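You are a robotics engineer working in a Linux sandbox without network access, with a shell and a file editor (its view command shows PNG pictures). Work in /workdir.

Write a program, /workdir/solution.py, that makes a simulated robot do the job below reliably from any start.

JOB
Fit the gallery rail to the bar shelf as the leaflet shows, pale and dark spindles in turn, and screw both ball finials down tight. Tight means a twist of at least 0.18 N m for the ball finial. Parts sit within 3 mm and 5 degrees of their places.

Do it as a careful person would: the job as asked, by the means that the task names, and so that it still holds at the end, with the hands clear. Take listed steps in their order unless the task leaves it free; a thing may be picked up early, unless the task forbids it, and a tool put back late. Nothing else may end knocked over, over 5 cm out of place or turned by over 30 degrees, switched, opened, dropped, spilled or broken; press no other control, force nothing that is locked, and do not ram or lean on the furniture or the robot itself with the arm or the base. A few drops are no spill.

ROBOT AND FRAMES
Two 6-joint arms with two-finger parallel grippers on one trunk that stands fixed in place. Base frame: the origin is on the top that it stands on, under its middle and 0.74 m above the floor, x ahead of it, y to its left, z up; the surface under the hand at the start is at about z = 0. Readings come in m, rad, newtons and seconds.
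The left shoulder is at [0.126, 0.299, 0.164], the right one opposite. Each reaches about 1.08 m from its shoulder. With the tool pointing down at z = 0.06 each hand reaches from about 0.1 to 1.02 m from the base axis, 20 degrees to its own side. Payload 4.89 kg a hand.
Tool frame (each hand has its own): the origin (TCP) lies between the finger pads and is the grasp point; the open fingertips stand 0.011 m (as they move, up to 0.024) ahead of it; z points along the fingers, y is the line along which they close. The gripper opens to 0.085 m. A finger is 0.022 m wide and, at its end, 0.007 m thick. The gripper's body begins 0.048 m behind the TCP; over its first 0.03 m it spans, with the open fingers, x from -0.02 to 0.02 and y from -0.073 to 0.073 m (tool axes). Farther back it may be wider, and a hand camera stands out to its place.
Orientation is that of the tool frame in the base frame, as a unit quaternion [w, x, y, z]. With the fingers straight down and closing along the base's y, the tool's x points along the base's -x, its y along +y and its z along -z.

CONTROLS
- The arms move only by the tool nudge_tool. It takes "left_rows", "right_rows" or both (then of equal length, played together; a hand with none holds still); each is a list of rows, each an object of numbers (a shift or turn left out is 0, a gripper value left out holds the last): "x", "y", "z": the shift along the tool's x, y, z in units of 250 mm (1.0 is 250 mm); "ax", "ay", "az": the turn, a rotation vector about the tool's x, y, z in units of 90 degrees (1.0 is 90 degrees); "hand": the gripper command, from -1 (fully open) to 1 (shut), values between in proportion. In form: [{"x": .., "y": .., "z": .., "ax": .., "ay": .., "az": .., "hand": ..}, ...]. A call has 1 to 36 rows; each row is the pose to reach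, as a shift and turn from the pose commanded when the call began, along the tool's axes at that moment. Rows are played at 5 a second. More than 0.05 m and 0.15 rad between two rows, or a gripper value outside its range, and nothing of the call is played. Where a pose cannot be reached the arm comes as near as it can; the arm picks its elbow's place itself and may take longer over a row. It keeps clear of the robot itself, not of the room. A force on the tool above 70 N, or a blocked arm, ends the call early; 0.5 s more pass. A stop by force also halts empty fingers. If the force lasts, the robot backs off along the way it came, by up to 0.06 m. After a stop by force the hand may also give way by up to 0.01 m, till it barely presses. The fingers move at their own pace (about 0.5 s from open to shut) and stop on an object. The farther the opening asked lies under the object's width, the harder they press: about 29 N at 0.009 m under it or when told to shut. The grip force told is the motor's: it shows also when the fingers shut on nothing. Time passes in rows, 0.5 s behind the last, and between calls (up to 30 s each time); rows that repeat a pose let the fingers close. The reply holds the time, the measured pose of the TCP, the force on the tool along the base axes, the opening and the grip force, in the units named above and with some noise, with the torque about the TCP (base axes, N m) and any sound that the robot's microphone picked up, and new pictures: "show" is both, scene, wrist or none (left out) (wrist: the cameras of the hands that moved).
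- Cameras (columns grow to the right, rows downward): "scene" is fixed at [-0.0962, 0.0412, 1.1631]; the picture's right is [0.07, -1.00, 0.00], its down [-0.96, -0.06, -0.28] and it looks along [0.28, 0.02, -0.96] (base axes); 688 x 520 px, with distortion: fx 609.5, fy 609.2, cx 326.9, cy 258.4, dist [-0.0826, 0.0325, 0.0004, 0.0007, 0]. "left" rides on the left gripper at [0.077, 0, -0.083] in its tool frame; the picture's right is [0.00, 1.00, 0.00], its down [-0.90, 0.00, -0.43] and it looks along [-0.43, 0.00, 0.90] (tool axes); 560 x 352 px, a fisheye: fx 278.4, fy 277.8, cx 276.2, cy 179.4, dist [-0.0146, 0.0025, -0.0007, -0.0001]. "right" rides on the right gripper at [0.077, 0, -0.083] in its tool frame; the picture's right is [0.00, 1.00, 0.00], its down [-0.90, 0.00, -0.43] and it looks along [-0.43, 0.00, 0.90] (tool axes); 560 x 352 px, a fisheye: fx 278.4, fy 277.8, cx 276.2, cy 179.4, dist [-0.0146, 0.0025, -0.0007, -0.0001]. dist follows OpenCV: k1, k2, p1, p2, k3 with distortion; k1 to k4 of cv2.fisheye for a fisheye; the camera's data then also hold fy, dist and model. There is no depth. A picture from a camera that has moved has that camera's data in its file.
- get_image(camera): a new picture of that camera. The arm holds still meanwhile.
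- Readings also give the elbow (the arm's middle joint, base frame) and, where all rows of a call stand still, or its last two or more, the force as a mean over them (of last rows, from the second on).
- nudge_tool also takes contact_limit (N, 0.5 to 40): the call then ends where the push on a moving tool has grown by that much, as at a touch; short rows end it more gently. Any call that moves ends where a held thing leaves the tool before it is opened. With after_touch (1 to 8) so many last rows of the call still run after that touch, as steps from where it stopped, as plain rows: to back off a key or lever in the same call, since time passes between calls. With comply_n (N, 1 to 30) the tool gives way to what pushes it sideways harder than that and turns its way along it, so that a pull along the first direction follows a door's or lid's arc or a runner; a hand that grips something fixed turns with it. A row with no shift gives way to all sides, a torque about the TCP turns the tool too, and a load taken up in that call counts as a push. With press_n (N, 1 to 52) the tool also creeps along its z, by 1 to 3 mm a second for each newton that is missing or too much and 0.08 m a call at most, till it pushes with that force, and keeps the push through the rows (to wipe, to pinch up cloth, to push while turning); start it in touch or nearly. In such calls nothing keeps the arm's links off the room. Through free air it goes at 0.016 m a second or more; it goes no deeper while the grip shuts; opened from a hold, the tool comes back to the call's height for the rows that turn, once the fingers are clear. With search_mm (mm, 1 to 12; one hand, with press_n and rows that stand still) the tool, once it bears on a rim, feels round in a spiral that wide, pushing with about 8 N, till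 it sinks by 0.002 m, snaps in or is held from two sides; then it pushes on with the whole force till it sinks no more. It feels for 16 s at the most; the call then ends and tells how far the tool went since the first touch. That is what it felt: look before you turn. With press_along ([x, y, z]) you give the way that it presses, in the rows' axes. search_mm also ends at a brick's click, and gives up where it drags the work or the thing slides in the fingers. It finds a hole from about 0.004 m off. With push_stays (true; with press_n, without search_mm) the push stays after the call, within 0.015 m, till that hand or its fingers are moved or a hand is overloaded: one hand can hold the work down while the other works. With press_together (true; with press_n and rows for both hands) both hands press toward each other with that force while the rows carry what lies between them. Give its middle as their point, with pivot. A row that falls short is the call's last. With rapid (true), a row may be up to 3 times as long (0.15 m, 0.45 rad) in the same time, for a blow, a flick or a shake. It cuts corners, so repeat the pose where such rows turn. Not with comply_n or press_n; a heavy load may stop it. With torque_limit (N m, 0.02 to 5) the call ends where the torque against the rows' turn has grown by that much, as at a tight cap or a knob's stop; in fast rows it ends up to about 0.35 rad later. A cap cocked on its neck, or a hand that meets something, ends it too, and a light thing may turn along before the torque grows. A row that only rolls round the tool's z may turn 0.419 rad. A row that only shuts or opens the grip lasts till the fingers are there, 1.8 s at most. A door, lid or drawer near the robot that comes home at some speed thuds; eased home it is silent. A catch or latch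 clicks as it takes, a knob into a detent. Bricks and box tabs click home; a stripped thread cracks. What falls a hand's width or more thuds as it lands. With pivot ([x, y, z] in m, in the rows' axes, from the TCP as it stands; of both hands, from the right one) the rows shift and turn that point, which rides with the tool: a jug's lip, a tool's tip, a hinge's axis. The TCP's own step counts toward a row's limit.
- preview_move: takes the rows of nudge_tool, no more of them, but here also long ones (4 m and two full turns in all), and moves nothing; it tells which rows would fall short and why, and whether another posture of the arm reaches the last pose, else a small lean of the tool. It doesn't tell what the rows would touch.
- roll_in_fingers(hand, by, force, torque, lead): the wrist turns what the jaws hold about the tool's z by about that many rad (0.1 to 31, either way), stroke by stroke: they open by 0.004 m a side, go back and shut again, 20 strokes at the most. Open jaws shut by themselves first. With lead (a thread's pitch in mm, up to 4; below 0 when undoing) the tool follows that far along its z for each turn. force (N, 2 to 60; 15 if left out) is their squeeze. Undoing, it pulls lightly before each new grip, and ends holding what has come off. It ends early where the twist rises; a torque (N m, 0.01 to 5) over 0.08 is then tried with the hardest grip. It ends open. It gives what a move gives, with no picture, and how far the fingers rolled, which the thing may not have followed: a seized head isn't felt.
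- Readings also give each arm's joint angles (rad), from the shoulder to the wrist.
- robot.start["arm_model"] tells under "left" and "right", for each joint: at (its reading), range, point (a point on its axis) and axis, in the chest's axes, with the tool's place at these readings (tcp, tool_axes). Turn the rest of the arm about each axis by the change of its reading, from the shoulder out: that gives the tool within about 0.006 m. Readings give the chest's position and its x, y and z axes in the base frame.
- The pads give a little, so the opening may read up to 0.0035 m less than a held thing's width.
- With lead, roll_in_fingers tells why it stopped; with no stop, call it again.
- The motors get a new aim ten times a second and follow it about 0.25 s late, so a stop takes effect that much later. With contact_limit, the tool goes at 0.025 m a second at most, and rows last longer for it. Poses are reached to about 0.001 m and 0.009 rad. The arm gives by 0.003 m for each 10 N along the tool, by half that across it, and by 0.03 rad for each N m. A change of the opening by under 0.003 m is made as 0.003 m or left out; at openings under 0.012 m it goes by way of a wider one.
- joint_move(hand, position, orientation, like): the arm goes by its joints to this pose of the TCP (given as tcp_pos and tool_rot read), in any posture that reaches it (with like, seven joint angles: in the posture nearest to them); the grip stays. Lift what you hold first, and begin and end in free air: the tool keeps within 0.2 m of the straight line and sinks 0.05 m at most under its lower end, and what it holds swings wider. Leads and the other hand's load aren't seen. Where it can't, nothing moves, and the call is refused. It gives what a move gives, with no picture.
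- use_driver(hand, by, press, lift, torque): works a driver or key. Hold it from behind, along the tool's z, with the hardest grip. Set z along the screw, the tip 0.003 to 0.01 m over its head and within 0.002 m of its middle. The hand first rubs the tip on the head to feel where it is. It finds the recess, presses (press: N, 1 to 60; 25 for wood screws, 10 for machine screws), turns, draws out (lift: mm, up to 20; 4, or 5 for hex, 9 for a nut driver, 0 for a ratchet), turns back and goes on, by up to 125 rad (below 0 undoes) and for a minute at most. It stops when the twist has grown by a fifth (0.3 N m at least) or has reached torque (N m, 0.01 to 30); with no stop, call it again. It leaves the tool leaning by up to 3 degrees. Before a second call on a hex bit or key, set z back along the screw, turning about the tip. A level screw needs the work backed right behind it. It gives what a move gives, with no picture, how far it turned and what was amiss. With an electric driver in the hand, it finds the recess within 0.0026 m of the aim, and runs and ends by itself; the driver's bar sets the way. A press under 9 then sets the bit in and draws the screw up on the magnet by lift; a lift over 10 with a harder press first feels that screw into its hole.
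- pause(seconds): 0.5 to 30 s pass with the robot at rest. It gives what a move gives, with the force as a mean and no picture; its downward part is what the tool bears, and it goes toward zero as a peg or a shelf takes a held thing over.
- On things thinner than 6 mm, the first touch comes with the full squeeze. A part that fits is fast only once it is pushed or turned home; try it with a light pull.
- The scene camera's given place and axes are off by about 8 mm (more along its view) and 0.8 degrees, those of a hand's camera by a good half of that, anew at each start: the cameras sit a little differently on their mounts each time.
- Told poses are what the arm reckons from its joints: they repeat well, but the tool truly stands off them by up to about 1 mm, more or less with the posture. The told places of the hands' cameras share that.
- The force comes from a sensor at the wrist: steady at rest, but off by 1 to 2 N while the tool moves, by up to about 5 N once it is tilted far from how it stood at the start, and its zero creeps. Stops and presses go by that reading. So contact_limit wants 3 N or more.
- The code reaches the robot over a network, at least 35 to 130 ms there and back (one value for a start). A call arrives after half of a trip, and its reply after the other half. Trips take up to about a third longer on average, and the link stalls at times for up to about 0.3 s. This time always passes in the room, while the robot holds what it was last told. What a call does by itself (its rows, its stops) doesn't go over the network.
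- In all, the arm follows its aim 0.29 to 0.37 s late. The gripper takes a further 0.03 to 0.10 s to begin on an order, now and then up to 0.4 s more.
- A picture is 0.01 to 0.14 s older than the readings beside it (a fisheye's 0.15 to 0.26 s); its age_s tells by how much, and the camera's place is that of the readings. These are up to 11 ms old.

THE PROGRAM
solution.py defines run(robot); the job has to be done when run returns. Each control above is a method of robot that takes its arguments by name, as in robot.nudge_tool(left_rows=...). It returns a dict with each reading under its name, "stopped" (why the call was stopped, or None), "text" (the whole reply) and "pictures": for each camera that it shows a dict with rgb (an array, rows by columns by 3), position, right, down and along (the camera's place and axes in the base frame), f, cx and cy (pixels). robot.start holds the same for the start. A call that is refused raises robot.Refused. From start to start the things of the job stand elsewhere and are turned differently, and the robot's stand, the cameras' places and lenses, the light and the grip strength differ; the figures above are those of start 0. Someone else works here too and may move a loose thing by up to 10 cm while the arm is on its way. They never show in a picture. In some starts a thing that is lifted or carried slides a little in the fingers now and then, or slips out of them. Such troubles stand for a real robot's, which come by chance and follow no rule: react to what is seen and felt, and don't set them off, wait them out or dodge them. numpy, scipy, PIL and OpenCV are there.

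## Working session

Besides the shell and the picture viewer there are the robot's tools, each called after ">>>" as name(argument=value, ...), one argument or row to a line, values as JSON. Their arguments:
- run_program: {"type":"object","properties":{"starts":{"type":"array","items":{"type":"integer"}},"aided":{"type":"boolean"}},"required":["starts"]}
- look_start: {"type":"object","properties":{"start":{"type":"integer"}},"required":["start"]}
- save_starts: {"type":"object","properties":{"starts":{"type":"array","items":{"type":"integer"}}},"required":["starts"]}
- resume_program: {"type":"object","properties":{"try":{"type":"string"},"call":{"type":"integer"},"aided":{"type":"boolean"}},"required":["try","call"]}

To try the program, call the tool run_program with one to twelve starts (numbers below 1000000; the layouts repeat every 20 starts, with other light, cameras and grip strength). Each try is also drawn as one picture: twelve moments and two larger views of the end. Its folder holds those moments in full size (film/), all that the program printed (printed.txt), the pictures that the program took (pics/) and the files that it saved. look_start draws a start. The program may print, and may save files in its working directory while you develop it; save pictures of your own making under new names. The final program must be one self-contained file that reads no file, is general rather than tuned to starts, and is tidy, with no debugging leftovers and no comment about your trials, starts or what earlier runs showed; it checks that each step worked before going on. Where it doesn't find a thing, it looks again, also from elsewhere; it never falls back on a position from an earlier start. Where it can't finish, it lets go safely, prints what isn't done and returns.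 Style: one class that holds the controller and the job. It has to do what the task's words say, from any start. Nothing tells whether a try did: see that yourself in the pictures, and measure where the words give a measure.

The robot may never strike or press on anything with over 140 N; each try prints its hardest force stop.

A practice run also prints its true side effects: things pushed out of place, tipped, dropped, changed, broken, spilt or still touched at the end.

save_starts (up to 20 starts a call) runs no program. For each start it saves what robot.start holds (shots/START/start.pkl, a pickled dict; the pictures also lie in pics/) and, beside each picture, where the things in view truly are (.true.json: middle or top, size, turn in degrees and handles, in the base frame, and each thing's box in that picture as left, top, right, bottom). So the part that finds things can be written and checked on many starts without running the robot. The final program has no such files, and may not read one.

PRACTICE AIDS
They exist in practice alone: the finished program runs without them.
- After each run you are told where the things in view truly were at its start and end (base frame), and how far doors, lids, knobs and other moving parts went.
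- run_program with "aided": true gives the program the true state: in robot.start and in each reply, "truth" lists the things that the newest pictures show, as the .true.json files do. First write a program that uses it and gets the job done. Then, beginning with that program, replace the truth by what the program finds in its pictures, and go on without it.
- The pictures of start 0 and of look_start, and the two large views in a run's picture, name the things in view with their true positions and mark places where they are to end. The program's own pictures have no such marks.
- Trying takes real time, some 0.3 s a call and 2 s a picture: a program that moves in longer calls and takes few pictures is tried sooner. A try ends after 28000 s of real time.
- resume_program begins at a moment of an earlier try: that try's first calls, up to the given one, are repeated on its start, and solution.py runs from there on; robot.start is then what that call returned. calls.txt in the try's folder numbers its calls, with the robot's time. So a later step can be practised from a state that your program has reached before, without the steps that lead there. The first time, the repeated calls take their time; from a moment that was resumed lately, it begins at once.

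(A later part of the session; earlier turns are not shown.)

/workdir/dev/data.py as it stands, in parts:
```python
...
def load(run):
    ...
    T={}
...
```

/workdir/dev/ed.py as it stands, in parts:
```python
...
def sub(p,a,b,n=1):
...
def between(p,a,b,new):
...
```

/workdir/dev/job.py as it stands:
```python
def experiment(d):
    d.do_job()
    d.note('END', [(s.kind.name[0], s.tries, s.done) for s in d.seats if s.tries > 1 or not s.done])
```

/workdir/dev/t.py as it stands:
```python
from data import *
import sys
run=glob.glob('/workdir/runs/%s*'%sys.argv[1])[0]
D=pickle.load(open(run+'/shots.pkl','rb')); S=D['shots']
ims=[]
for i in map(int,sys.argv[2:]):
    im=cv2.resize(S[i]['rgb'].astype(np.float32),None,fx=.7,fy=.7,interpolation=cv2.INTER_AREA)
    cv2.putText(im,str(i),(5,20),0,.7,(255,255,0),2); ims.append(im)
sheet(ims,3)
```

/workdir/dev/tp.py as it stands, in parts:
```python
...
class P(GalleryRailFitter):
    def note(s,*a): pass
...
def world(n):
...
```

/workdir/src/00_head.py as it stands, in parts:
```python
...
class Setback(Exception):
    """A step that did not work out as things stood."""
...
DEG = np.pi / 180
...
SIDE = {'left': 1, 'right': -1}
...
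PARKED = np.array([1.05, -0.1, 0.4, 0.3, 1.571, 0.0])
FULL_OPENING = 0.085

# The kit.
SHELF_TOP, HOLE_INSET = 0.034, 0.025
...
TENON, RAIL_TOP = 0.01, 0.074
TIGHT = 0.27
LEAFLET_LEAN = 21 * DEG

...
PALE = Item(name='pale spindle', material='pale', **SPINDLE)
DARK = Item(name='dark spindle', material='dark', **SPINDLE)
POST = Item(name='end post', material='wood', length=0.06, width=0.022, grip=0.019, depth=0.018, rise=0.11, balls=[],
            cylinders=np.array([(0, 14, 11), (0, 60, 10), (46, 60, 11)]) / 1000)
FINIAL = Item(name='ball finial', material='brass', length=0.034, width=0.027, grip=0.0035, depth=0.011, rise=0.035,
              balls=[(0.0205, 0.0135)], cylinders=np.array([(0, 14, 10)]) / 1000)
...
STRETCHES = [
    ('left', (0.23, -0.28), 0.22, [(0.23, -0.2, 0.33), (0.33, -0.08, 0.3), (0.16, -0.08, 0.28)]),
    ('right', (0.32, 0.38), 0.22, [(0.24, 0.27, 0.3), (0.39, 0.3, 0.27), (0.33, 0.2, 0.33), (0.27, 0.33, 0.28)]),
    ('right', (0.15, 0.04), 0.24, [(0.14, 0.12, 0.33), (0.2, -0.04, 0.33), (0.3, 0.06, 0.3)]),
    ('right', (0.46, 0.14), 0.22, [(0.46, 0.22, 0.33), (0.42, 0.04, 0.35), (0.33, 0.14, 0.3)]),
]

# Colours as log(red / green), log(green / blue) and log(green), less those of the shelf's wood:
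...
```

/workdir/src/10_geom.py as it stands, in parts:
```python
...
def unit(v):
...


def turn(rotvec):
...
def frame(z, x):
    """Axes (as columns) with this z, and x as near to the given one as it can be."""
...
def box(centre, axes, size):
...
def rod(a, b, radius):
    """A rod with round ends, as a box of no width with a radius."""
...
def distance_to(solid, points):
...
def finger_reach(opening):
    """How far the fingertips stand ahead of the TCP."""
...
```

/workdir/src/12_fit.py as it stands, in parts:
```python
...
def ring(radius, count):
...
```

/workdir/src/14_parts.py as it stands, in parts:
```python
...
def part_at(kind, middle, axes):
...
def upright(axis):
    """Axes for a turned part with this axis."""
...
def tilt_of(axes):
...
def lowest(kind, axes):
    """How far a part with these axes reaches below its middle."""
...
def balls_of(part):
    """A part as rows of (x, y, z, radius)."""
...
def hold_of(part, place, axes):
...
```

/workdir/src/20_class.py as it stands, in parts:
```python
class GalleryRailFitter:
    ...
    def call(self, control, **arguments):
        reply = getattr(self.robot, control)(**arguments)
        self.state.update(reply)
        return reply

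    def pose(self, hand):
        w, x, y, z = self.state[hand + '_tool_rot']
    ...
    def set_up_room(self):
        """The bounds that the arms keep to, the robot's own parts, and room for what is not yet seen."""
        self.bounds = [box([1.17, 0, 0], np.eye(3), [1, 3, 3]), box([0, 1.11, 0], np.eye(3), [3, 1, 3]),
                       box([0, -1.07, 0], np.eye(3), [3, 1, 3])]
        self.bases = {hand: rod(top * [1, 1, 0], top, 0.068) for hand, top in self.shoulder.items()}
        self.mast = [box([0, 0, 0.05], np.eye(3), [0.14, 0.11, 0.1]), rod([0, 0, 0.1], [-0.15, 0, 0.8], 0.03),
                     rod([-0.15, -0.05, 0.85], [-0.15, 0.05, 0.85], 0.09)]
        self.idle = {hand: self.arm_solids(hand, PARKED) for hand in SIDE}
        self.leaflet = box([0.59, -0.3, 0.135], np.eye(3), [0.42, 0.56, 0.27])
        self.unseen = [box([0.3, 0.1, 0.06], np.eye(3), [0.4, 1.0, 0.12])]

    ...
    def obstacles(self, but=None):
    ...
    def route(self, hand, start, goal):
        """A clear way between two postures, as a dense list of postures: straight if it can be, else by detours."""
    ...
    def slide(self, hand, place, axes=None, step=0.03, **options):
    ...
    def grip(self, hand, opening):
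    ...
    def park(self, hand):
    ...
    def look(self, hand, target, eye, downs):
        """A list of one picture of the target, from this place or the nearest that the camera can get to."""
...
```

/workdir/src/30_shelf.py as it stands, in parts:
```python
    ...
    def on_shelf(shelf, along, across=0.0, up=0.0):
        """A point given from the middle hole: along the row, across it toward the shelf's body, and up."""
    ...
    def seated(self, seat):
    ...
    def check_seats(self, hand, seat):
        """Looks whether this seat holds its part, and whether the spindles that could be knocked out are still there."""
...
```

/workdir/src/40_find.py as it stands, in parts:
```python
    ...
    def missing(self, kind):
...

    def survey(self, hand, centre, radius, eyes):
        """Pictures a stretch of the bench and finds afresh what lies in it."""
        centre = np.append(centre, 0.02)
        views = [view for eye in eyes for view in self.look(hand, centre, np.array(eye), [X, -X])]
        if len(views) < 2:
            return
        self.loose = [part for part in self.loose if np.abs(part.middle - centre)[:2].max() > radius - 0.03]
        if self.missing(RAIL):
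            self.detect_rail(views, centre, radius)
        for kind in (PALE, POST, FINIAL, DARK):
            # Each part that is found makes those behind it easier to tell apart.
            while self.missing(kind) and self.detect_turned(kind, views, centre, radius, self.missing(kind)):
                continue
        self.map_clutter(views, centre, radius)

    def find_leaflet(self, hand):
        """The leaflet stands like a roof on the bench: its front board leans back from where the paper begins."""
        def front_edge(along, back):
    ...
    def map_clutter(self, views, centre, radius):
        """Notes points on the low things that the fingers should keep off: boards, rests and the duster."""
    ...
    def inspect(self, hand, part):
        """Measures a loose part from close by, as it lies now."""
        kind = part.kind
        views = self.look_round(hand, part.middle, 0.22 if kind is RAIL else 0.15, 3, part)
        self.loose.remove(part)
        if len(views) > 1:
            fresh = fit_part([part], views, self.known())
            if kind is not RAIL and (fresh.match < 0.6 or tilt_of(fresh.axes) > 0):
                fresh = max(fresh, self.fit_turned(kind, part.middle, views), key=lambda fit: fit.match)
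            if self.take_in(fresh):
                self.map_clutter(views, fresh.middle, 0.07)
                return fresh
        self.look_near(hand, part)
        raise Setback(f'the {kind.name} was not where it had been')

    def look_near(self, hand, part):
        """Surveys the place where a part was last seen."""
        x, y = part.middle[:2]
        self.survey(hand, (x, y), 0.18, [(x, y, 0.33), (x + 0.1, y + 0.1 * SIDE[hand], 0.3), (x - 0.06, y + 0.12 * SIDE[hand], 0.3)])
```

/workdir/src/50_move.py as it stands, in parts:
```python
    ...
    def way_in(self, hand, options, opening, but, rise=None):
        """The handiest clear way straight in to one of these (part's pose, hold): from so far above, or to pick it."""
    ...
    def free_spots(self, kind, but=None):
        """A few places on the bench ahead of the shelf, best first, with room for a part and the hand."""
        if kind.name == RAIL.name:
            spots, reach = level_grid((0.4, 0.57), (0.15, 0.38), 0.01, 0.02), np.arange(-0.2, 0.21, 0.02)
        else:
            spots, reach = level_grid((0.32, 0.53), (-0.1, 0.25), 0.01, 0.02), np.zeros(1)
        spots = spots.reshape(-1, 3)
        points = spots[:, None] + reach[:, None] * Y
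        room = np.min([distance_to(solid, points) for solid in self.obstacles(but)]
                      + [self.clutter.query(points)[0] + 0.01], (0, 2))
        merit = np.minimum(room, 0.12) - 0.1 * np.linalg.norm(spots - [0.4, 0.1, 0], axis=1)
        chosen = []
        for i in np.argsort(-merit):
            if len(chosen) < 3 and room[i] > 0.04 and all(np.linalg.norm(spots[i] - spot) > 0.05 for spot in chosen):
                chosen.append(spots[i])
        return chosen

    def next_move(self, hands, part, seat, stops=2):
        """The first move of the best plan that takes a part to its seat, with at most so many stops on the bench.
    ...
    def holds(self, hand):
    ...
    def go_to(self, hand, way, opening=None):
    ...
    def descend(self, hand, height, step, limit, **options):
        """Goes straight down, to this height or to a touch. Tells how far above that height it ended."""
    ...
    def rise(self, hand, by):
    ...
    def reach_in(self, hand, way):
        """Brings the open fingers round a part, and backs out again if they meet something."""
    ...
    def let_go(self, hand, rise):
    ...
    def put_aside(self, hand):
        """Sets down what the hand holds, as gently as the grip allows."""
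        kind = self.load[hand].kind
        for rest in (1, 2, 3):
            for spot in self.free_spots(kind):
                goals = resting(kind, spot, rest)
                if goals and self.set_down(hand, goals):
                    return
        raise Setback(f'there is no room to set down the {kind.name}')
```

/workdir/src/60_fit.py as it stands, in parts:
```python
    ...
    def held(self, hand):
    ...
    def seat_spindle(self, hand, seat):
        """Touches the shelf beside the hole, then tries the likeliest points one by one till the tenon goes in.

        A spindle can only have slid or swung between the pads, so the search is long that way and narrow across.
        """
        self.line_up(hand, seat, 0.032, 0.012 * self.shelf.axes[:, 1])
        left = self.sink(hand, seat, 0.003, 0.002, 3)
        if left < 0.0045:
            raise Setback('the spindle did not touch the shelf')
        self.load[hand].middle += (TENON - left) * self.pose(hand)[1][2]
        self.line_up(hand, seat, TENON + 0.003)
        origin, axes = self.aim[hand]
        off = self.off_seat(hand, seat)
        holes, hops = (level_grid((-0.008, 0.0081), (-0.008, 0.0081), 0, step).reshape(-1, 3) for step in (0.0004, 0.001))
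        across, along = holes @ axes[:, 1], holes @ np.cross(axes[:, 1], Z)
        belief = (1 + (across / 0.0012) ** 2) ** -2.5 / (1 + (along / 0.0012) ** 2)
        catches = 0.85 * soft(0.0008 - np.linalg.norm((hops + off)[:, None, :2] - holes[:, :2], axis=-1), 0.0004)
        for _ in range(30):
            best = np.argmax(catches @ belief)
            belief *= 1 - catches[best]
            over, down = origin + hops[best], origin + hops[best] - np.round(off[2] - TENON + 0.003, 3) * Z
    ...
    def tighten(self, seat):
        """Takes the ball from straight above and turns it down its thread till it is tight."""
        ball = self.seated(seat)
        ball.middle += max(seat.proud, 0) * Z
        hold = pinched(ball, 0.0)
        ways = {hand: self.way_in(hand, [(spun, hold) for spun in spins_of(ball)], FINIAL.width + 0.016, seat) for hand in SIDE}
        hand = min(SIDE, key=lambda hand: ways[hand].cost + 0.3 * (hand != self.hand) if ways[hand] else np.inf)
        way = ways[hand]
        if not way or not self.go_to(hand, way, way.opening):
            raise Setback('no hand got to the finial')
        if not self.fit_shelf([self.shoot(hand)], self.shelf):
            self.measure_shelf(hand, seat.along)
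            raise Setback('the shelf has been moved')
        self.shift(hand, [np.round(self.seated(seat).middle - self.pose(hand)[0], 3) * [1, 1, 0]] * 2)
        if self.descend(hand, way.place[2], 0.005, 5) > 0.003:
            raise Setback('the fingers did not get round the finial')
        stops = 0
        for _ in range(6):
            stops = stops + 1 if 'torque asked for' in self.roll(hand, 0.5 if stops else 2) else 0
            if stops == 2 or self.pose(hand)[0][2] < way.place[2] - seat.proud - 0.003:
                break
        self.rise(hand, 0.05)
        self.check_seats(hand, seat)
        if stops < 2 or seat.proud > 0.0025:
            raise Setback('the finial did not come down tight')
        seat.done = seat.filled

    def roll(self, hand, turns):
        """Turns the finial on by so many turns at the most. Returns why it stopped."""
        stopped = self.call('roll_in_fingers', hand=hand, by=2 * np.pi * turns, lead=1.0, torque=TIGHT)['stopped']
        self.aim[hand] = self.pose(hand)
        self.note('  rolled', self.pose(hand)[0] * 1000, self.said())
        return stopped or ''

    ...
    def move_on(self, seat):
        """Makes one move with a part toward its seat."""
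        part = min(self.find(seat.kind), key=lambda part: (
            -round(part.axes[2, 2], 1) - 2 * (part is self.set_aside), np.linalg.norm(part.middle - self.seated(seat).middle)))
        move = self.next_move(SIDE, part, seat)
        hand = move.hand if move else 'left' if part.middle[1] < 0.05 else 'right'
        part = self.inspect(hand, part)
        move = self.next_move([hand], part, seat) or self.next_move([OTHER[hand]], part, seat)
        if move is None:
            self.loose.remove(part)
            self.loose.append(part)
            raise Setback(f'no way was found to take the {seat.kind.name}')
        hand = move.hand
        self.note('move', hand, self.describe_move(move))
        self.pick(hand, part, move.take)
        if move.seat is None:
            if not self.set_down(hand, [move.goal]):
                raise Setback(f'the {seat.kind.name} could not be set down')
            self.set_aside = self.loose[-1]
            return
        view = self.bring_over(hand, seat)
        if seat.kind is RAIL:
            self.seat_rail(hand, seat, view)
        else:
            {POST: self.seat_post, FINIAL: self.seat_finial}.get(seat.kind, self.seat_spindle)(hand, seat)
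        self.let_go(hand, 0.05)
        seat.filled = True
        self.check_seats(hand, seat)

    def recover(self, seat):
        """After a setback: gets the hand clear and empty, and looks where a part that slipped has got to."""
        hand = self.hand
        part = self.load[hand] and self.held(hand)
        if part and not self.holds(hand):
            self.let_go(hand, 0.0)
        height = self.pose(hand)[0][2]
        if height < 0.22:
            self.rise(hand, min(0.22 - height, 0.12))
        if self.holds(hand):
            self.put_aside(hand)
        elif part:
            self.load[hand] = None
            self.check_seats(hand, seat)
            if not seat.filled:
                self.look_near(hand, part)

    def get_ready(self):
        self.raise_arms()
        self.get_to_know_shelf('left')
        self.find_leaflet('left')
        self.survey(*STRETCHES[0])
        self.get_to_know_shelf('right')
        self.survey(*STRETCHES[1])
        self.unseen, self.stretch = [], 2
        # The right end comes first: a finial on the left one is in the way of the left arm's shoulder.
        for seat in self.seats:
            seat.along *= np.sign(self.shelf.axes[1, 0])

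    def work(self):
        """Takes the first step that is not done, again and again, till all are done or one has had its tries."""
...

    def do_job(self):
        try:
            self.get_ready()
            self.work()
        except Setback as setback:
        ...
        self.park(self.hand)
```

```bash
cd /workdir; sed -n "240,262p" runs/022_start9/log.txt | cut -c1-140; cd dev; python t.py 022_start9 129 130 131 132 133 134
```

```text
[400 1046 #121] STEP ball finial -0.168 1
[406 1060 #124]   found ball finial [ 170.9 -155.3   21.9] t79 m0.89 err[-0.1 -0.3 -0.1] tilt 81
[406 1060 #124] move left lean -45 open 45 cost 0.8/2.9 to bench [400.  60.  17.] t0
[408 1066 #125]   still 0.82
[410 1070 #125]   gripped 0.0272 [-0.6 -0.1  0.6] [0.5 0.2 0.6]
[413 1079 #125] STOPPED nudge_tool stopped in row 10 (left hand): the held thing left the tool; the commanded pose is now the measured one
[414 1083 #125] SETBACK the part slipped from the fingers
[414 1083 #125] STEP ball finial -0.168 2
[419 1093 #126] shelf 0.98 [-0.5  1.4  0. ] -0.43
[419 1093 #126]   seat ball finial -0.168 0.0
[425 1102 #129]   closer -0.0
[431 1112 #132]   found ball finial [429.8 -41.4  12.1] t78 m0.90 err[ 0.8 -1.4 -0.9] tilt 81
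[437 1130 #135]   found ball finial [429.7 -40.6  12.6] t78 m0.89 err[ 0.7 -0.6 -0.4] tilt 81
[437 1130 #135] SETBACK no way was found to take the ball finial
[437 1130 #135] STEP ball finial -0.168 3
[445 1158 #138]   found ball finial [429.7 -40.7  12.5] t77 m0.90 err[ 0.7 -0.7 -0.5] tilt 81
[445 1158 #138] SETBACK no way was found to take the ball finial
[445 1158 #138] STEP ball finial -0.168 4
[453 1182 #141]   found ball finial [429.7 -40.7  12.5] t78 m0.90 err[ 0.7 -0.7 -0.5] tilt 81
[453 1182 #141] SETBACK no way was found to take the ball finial
[453 1182 #141] STEP ball finial -0.168 5
[460 1206 #144]   found ball finial [429.7 -40.7  12.7] t78 m0.90 err[ 0.7 -0.7 -0.3] tilt 81
[460 1206 #144] SETBACK no way was found to take the ball finial
```

View /workdir/v/a.png

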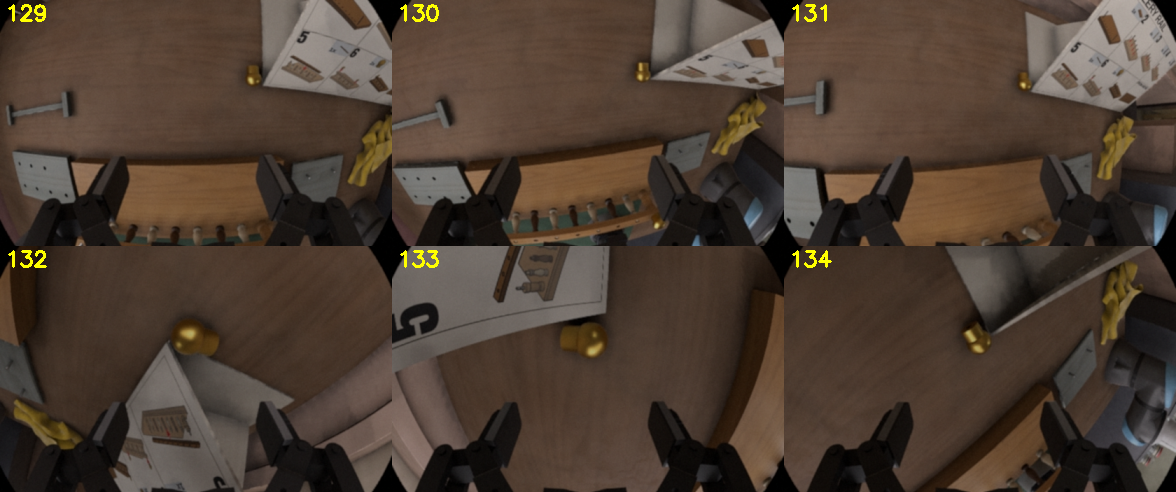

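```bash
cd /workdir/dev; python - <<'E'
from ed import *
# mast
sub('20_class.py','''        self.mast = [box([0, 0, 0.05], np.eye(3), [0.14, 0.11, 0.1]), rod([0, 0, 0.1], [-0.15, 0, 0.8], 0.03),
                     rod([-0.15, -0.05, 0.85], [-0.15, 0.05, 0.85], 0.09)]
''','''        self.mast = [rod([0, 0, 0], [0, 0, 0.05], 0.052), box([0, 0, 0.08], np.eye(3), [0.14, 0.1, 0.04]),
                     rod([0, 0, 0.1], [-0.15, 0, 0.8], 0.03), rod([-0.15, -0.05, 0.85], [-0.15, 0.05, 0.85], 0.09)]
''')
sub('20_class.py','''        reply = getattr(self.robot, control)(**arguments)
''','''        try:
            reply = getattr(self.robot, control)(**arguments)
        except self.robot.Refused as refusal:
            raise Setback(f'{control} was refused: {refusal}') from refusal
''')
sub('00_head.py',"""(0.42, 0.04, 0.35), (0.33, 0.14, 0.3)]),
""","""(0.42, 0.04, 0.35), (0.33, 0.14, 0.3)]),
    ('right', (0.5, 0.42), 0.2, [(0.42, 0.38, 0.27), (0.5, 0.28, 0.3), (0.36, 0.25, 0.3)]),
""")
sub('00_head.py',"[(0.24, 0.27, 0.3), (0.39, 0.3, 0.27), (0.33, 0.2, 0.33), (0.27, 0.33, 0.28)]","[(0.24, 0.27, 0.3), (0.42, 0.38, 0.27), (0.36, 0.22, 0.31), (0.27, 0.33, 0.28)]")
sub('00_head.py',"TIGHT = 0.27\n","TIGHT, JUST_TIGHT = 0.27, 0.22\n")
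sub('00_head.py',"FULL_OPENING = 0.085\n","FULL_OPENING = 0.085\nOPEN_BENCH = np.array([0.4, 0.1, 0.0])\n")
# survey with earlier views, look_near by place
sub('40_find.py','''    def survey(self, hand, centre, radius, eyes):
        """Pictures a stretch of the bench and finds afresh what lies in it."""
        centre = np.append(centre, 0.02)
        views = [view for eye in eyes for view in self.look(hand, centre, np.array(eye), [X, -X])]
        if len(views) < 2:
            return
''','''    def survey(self, hand, centre, radius, eyes, earlier=()):
        """Pictures a stretch of the bench and finds afresh what lies in it. Returns the pictures."""
        centre = np.append(centre, 0.02)
        views = [*earlier, *(view for eye in eyes for view in self.look(hand, centre, np.array(eye), [X, -X]))]
        if len(views) < 2:
            return views
''')
sub('40_find.py','''        self.map_clutter(views, centre, radius)

    def find_leaflet''','''        self.map_clutter(views, centre, radius)
        return views

    def find_leaflet''')
between('40_find.py','    def look_near(',None,'''    def look_near(self, hand, place, earlier=()):
        """Surveys the bench round a place."""
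        x, y, s = *place[:2], SIDE[hand]
        eyes = [(x, y, 0.33), (x + 0.1, y + 0.1 * s, 0.3), (x - 0.06, y + 0.12 * s, 0.3)]
        self.survey(hand, (x, y), 0.18, eyes, earlier)
''')
sub('40_find.py','self.look_near(hand, part)','self.look_near(hand, part.middle)')
sub('50_move.py','self.look_near(hand, part)','self.look_near(hand, part.middle)')
sub('50_move.py','spots - [0.4, 0.1, 0]','spots - OPEN_BENCH')
sub('50_move.py','''        raise Setback(f'there is no room to set down the {kind.name}')
''','''        raise Setback(f'there is no room to set down the {kind.name}')

    def pushes(self, part):
        """Level shifts that would give a part more room without running it into anything, the best first."""
        solids = [solid for solid in self.obstacles(part) + self.mast + list(self.bases.values())
                  if solid.centre[2] + np.abs(solid.axes[2]) @ solid.half + solid.radius > part.middle[2]]
        shifts = np.vstack([ring(0.05, 24), ring(0.09, 24)])
        balls = balls_of(part)
        tracks = balls[:, :3] + (shifts[:, None] * np.linspace(0, 1, 7)[:, None])[:, :, None]
        room = np.min([distance_to(solid, tracks) for solid in solids] + [self.clutter.query(tracks)[0] + 0.01], (0, 3))
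        merit = np.minimum(room[:, -1], 0.06) - 0.3 * np.linalg.norm(part.middle + shifts - OPEN_BENCH, axis=1)
        clear = room.min(1) > np.minimum(room[:, 0], balls[0, 3]) - 0.002
        return shifts[clear][np.argsort(-merit[clear])]

    def sweep_clear(self, part):
        """Pushes a part that the fingers cannot get round toward more room, with their tips shut."""
        balls = balls_of(part)
        leans = [np.zeros(3), *ring(20 * DEG, 8), *ring(40 * DEG, 8)]
        for shift, hand in product(self.pushes(part), sorted(SIDE, key=lambda hand: hand != self.hand)):
            ahead, aside = unit(shift), unit(np.cross(Z, shift))
            offsets = balls[:, :3] - part.middle
            behind = (balls[:, 3] - offsets @ ahead)[np.abs(offsets @ aside) < 0.02].max() + 0.014
            options = []
            for lean, x, side in product(leans, (ahead, aside, -ahead, -aside), (-0.005, 0, 0.005)):
                axes = frame(turn(lean) @ -Z, x)
                tip = part.middle - behind * ahead + side * aside + 0.008 * np.linalg.norm(lean) * Z
                if axes[:, 2] @ ahead > -0.1:
                    options.append((part, hold_of(part, tip - (finger_reach(0) - 0.002) * axes[:, 2], axes)))
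            way = self.way_in(hand, options, 0.0, part)
            stops = [part_at(part.kind, part.middle + share * shift, part.axes) for share in (0.5, 1)]
            if way and all(self.way_in(hand, [(stop, way.hold)], 0.0, part) for stop in stops) and self.go_to(hand, way):
                self.note('sweep', hand, shift * 1000, round(way.cost, 1), way.axes[:, 2] * 100)
                self.grip(hand, 0.0)
                self.reach_in(hand, way)
                self.slide(hand, way.place + shift, step=0.003, contact_limit=4)
                part.middle = part.middle + (self.pose(hand)[0] - way.place) * [1, 1, 0]
                self.slide(hand, self.pose(hand)[0] + way.back, step=0.012)
                return
        raise Setback(f'no way was found to take the {part.kind.name}')
''')
sub('60_fit.py','''            raise Setback('the spindle did not touch the shelf')
        self.load[hand].middle += (TENON - left) * self.pose(hand)[1][2]
''','''            raise Setback('the spindle did not touch the shelf')
        self.load[hand].middle += (TENON - left) * self.pose(hand)[1][2]
        if left > TENON + 0.011:
            raise Setback('the spindle has slid to the tips of the fingers')
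''')
sub('60_fit.py','''        for _ in range(6):
            stops = stops + 1 if 'torque asked for' in self.roll(hand, 0.5 if stops else 2) else 0
''','''        # A weak grip may slip on the ball before the twist has reached the first of these.
        for twist in [TIGHT] * 5 + [JUST_TIGHT] * 2:
            stops = stops + 1 if 'torque asked for' in self.roll(hand, 0.5 if stops else 2, twist) else 0
''')
sub('60_fit.py','def roll(self, hand, turns):','def roll(self, hand, turns, twist):')
sub('60_fit.py','torque=TIGHT','torque=twist')
sub('60_fit.py','''            self.loose.remove(part)
            self.loose.append(part)
            raise Setback(f'no way was found to take the {seat.kind.name}')
''','''            self.sweep_clear(part)
            return
''')
sub('60_fit.py','''        seat.filled = True
        self.check_seats(hand, seat)
''','''        seat.filled = True
        self.check_seats(hand, seat)
        if not seat.filled:
            self.look_near(hand, self.seated(seat).middle)
''')
between('60_fit.py','    def recover(','    def get_ready','''    def get_clear(self, hand):
        """Raises the hand, and sets down what it still holds."""
        if self.load[hand] and not self.holds(hand):
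            self.let_go(hand, 0.0)
        height = self.pose(hand)[0][2]
        if height < 0.22:
            self.rise(hand, min(0.22 - height, 0.12))
        if self.holds(hand):
            self.put_aside(hand)
        self.load[hand] = None

    def recover(self, seat):
        """After a setback: gets the hand clear and empty, and looks where a part that slipped has got to."""
        hand, count = self.hand, len(self.loose)
        part = self.load[hand] and self.held(hand)
        self.get_clear(hand)
        if part and len(self.loose) == count:
            self.check_seats(hand, seat)
            if not seat.filled:
                self.look_near(hand, part.middle)

''')
sub('60_fit.py','''        self.survey(*STRETCHES[1])
''','''        views = self.survey(*STRETCHES[1])
        spindles = [part for part in self.loose if part.kind in (PALE, DARK)]
        if spindles and (self.missing(PALE) or self.missing(DARK) or any(tilt_of(part.axes) for part in spindles)):
            self.look_near('right', np.mean([part.middle for part in spindles], 0), views)
''')
between('60_fit.py','    def do_job(',None,'''    def withdraw(self):
        """Leaves both hands empty and out of the way. What cannot be put aside is let down where it is."""
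        try:
            self.get_clear(self.hand)
            self.park(self.hand)
        except Setback as setback:
            print(f'The hand stays over the bench: {setback}.')
            if self.holds(self.hand):
                self.descend(self.hand, 0.02, 0.005, 4)
                self.let_go(self.hand, 0.12)

    def do_job(self):
        try:
            self.get_ready()
            self.work()
        except Setback as setback:
            left = ', '.join(seat.kind.name for seat in self.seats if not seat.done)
            print(f'Stopped: {setback}. Not done: {left}.')
        self.withdraw()
''')
E
./mk.sh job.py; cat mock.py; cat tp.py | head -40
```

```text
# dry run of the start-up moves with blank pictures, to catch slips of the pen
import pickle, numpy as np, sys
exec(open('/workdir/solution.py').read())
class Mock:
    class Refused(Exception): pass
    def __init__(s,n):
        s.start=pickle.load(open(f'/workdir/shots/{n}/start.pkl','rb')); s.st=dict(s.start); s.f=GalleryRailFitter(s); s.t=0
    def nudge_tool(s,left_rows=None,right_rows=None,**k):
        for h,rows in(('left',left_rows),('right',right_rows)):
            if not rows: continue
            assert len(rows)<=36
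            p,R=s.f.pose(h); lp,lR=p,R
            for r in rows:
                P=p+R@np.array([r.get(a,0) for a in'xyz'])*.25; Q=R@turn(np.array([r.get(a,0) for a in('ax','ay','az')])*np.pi/2)
                assert np.linalg.norm(P-lp)<.05 and np.linalg.norm(turn_of(lR.T@Q))<.15
                lp,lR=P,Q
                if 'hand' in r: s.st[h+'_gripper_width']=(1-r['hand'])*.0425
            q,ok=s.f.postures(h,P,Q)
            x,y,z,w=Rotation.from_matrix(Q).as_quat()
            s.st.update({h+'_tcp_pos':list(P),h+'_tool_rot':[w,x,y,z],h+'_joint angles':np.insert(q,2,0)}); s.t+=len(rows)*.2+.7
        s.st['time_s']=s.t; s.f.state.update(s.st)
        return dict(s.st,stopped=None,text='')
    def get_image(s,camera): return dict(s.st,stopped=None,text='')
if __name__=='__main__': run(Mock(0))
# offline planner test on the survey data
from data import *
import time,sys
class P(GalleryRailFitter):
    def note(s,*a): pass
    def describe(s,p): return ''
import data; data.GalleryRailFitter=P
def world(n):
    f,S,T=load(n)
    for hand in SIDE:
        f.shelf=f.spot_shelf(views(f,S,'over',hand)[0]); f.calibrate(hand,views(f,S,'over cal',hand),f.shelf); f.shelf_level[hand]=.034
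    for s in f.seats: s.along*=np.sign(f.shelf.axes[1,0])
    t=[t for t in T if 'leaflet' in t['name']][0]; ax=turn(t['yaw']*DEG*Z); L=ax@turn(-LEAFLET_LEAN*X)
    f.leaflet=box(np.array(t['centre'])*[1,1,0]-.0965*ax[:,1]+L@[0,.08,.143],L,[.44,.172,.3]); f.unseen=[]
    for tags,st in (('parts',STRETCHES[0]),('spin rail',STRETCHES[1])):
        V=views(f,S,tags); c=np.append(st[1],.02)
        if tags!='parts': f.detect_rail(V,c,st[2])
        for k in ((POST,FINIAL) if tags=='parts' else (PALE,DARK)): f.detect_turned(k,V,c,st[2],f.missing(k))
        f.map_clutter(V,c,st[2])
    for h in SIDE: f.state[h+'_joint angles']=np.insert(PARKED,2,0)
    return f
if __name__=='__main__':
  for n in map(int,sys.argv[1:]):
    f=world(n); f.hand='right'; s='%d n%d'%(n,len(f.loose)); t0=time.time(); tm=0
    for seat in f.seats:
        s+=' '+seat.kind.name.split()[-1][0].upper()
        for it in range(4):
            parts=[p for p in f.loose if p.kind is seat.kind]
            if not parts: s+=' NONE'; break
            part=min(parts,key=lambda p:(p is not getattr(f,'last',None),p.middle[1]*(1 if seat.kind in(PALE,DARK) else -1))); t1=time.time()
            m=f.next_move(SIDE,part,seat); tm=max(tm,time.time()-t1); f.loose.remove(part)
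            if not m: s+=' FAIL'; break
            w=m.take; f.hand=m.hand; lean=np.arctan2(w.hold.axes[0,2],-w.hold.axes[2,2])/DEG
            s+=' %s%d/%.1f'%(m.hand[0],round(lean),m.cost)
            if m.seat: break
            g=m.goal
            if g.kind is RAIL_ON_EDGE: g=resting(RAIL,g.middle,1)[0]
            f.loose.append(g); f.last=g
        seat.filled=True
    print(s,'%.0fs max %.1f'%(time.time()-t0,tm),flush=True)
```

```bash
cd /workdir/dev; cat > t6.py <<'E'
from tp import *
f=world(9); f.hand='right'
for s in f.seats[:4]: s.filled=True
f.loose=[p for p in f.loose if p.kind is not PALE]
class Stop(Exception): pass
def go(hand,way,opening=None):
    print('    ',hand,'cost %.1f'%way.cost,'z',np.round(way.axes[:,2],2),'place',np.round(way.place*1000), 'route',f.route(hand,PARKED,way.above) is not None); return True
f.go_to=go; f.note=lambda *a:print('    ',*a)
def stop(*a,**k): raise Stop
f.grip=stop
S=f.shelf; lie=lambda kind,p,d,z=0: part_at(kind,np.append(p[:2],z+lowest(kind,upright(d))),upright(d))
a=S.axes[:,0]
L=f.leaflet
cases={'finial at leaflet end':(lie(FINIAL,np.array([.4297,-.0407]),unit([-1,0,.16])),10),
'spindle at shelf front':(lie(PALE,f.on_shelf(S,0,.135+.009),a),4),
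'spindle at shelf end':(lie(PALE,f.on_shelf(S,.195+.009,.06),S.axes[:,1]),4),
'spindle behind shelf':(lie(PALE,f.on_shelf(S,.05,-.025-.009),a),4),
'spindle behind shelf2':(lie(PALE,f.on_shelf(S,-.1,-.025-.009),a),4),
'spindle at mast':(lie(PALE,np.array([.069,.011]),Y),4),
'spindle on shelf at row':(lie(PALE,f.on_shelf(S,.0,.018),a,.034),4),
'post at leaflet front':(lie(POST,L.centre-L.axes@[0,.086+.012,.143]+L.axes[:,0]*-.1,L.axes[:,0]),7),
'finial at shelf front':(lie(FINIAL,f.on_shelf(S,0,.135+.0135),unit(a+.16*Z)),10),
'finial behind shelf':(lie(FINIAL,f.on_shelf(S,-.1,-.025-.0135),unit(a+.16*Z)),10)}
for name,(p,k) in cases.items():
    f.loose.append(p); t=time.time(); seat=[s for s in f.seats if s.kind is p.kind][0]; was=seat.filled; seat.filled=False
    m=f.next_move(SIDE,p,seat); print(name,np.round(p.middle*1000),m and round(m.cost,1),round(time.time()-t,1))
    t=time.time()
    try: f.sweep_clear(p)
    except Stop: pass
    except Setback as e: print('    ',e,len(f.pushes(p)))
    print('     %.1fs'%(time.time()-t)); f.loose.remove(p); seat.filled=was
E
python t6.py
```

```text
finial at leaflet end [430. -41.  13.] None 0.3
     right cost 1.3 z [ 0.24 -0.24 -0.94] place [398. -55.  36.] route True
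     sweep right [63.6396 63.6396  0.    ] 1.3 [ 24.1845 -24.1845 -93.9693]
     0.7s
spindle at shelf front [293.  98.   9.] None 0.3
     right cost 1.2 z [-0.34  0.   -0.94] place [306.  39.  32.] route True
     sweep right [ 0. 50.  0.] 1.2 [-34.202    0.     -93.9693]
     1.6s
spindle at shelf end [ 216. -109.    9.] None 0.3
     left cost 1.2 z [-0.    0.34 -0.94] place [ 158. -122.   32.] route True
     sweep left [90.  0.  0.] 1.2 [ -0.      34.202  -93.9693]
     0.1s
spindle behind shelf [117.  42.   9.] None 0.3
     no way was found to take the pale spindle 20
     1.3s
spindle behind shelf2 [112. 192.   9.] None 0.3
     no way was found to take the pale spindle 25
     1.6s
spindle at mast [69. 11.  9.] None 0.3
     no way was found to take the pale spindle 21
     1.3s
spindle on shelf at row [167.  94.  43.] None 0.3
     right cost 0.4 z [ 0.  0. -1.] place [144.  94.  65.] route True
     sweep right [90.  0.  0.] 0.4 [   0.    0. -100.]
     0.1s
post at leaflet front [ 393. -171.   11.] None 0.3
     right cost 1.0 z [ 0.  0. -1.] place [ 388. -218.   33.] route True
     sweep right [ 0. 90.  0.] 1.0 [   0.    0. -100.]
     0.3s
finial at shelf front [298.  98.  13.] None 0.4
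     right cost 1.7 z [-0.34  0.   -0.94] place [301. 133.  36.] route True
     sweep right [ 23.2937 -86.9333   0.    ] 1.7 [-34.202    0.     -93.9693]
     1.3s
finial behind shelf [108. 192.  13.] None 0.3
     right cost 0.4 z [-0.  0. -1.] place [103. 157.  35.] route True
     sweep right [ 0. 50.  0.] 0.4 [  -0.    0. -100.]
     1.6s
```

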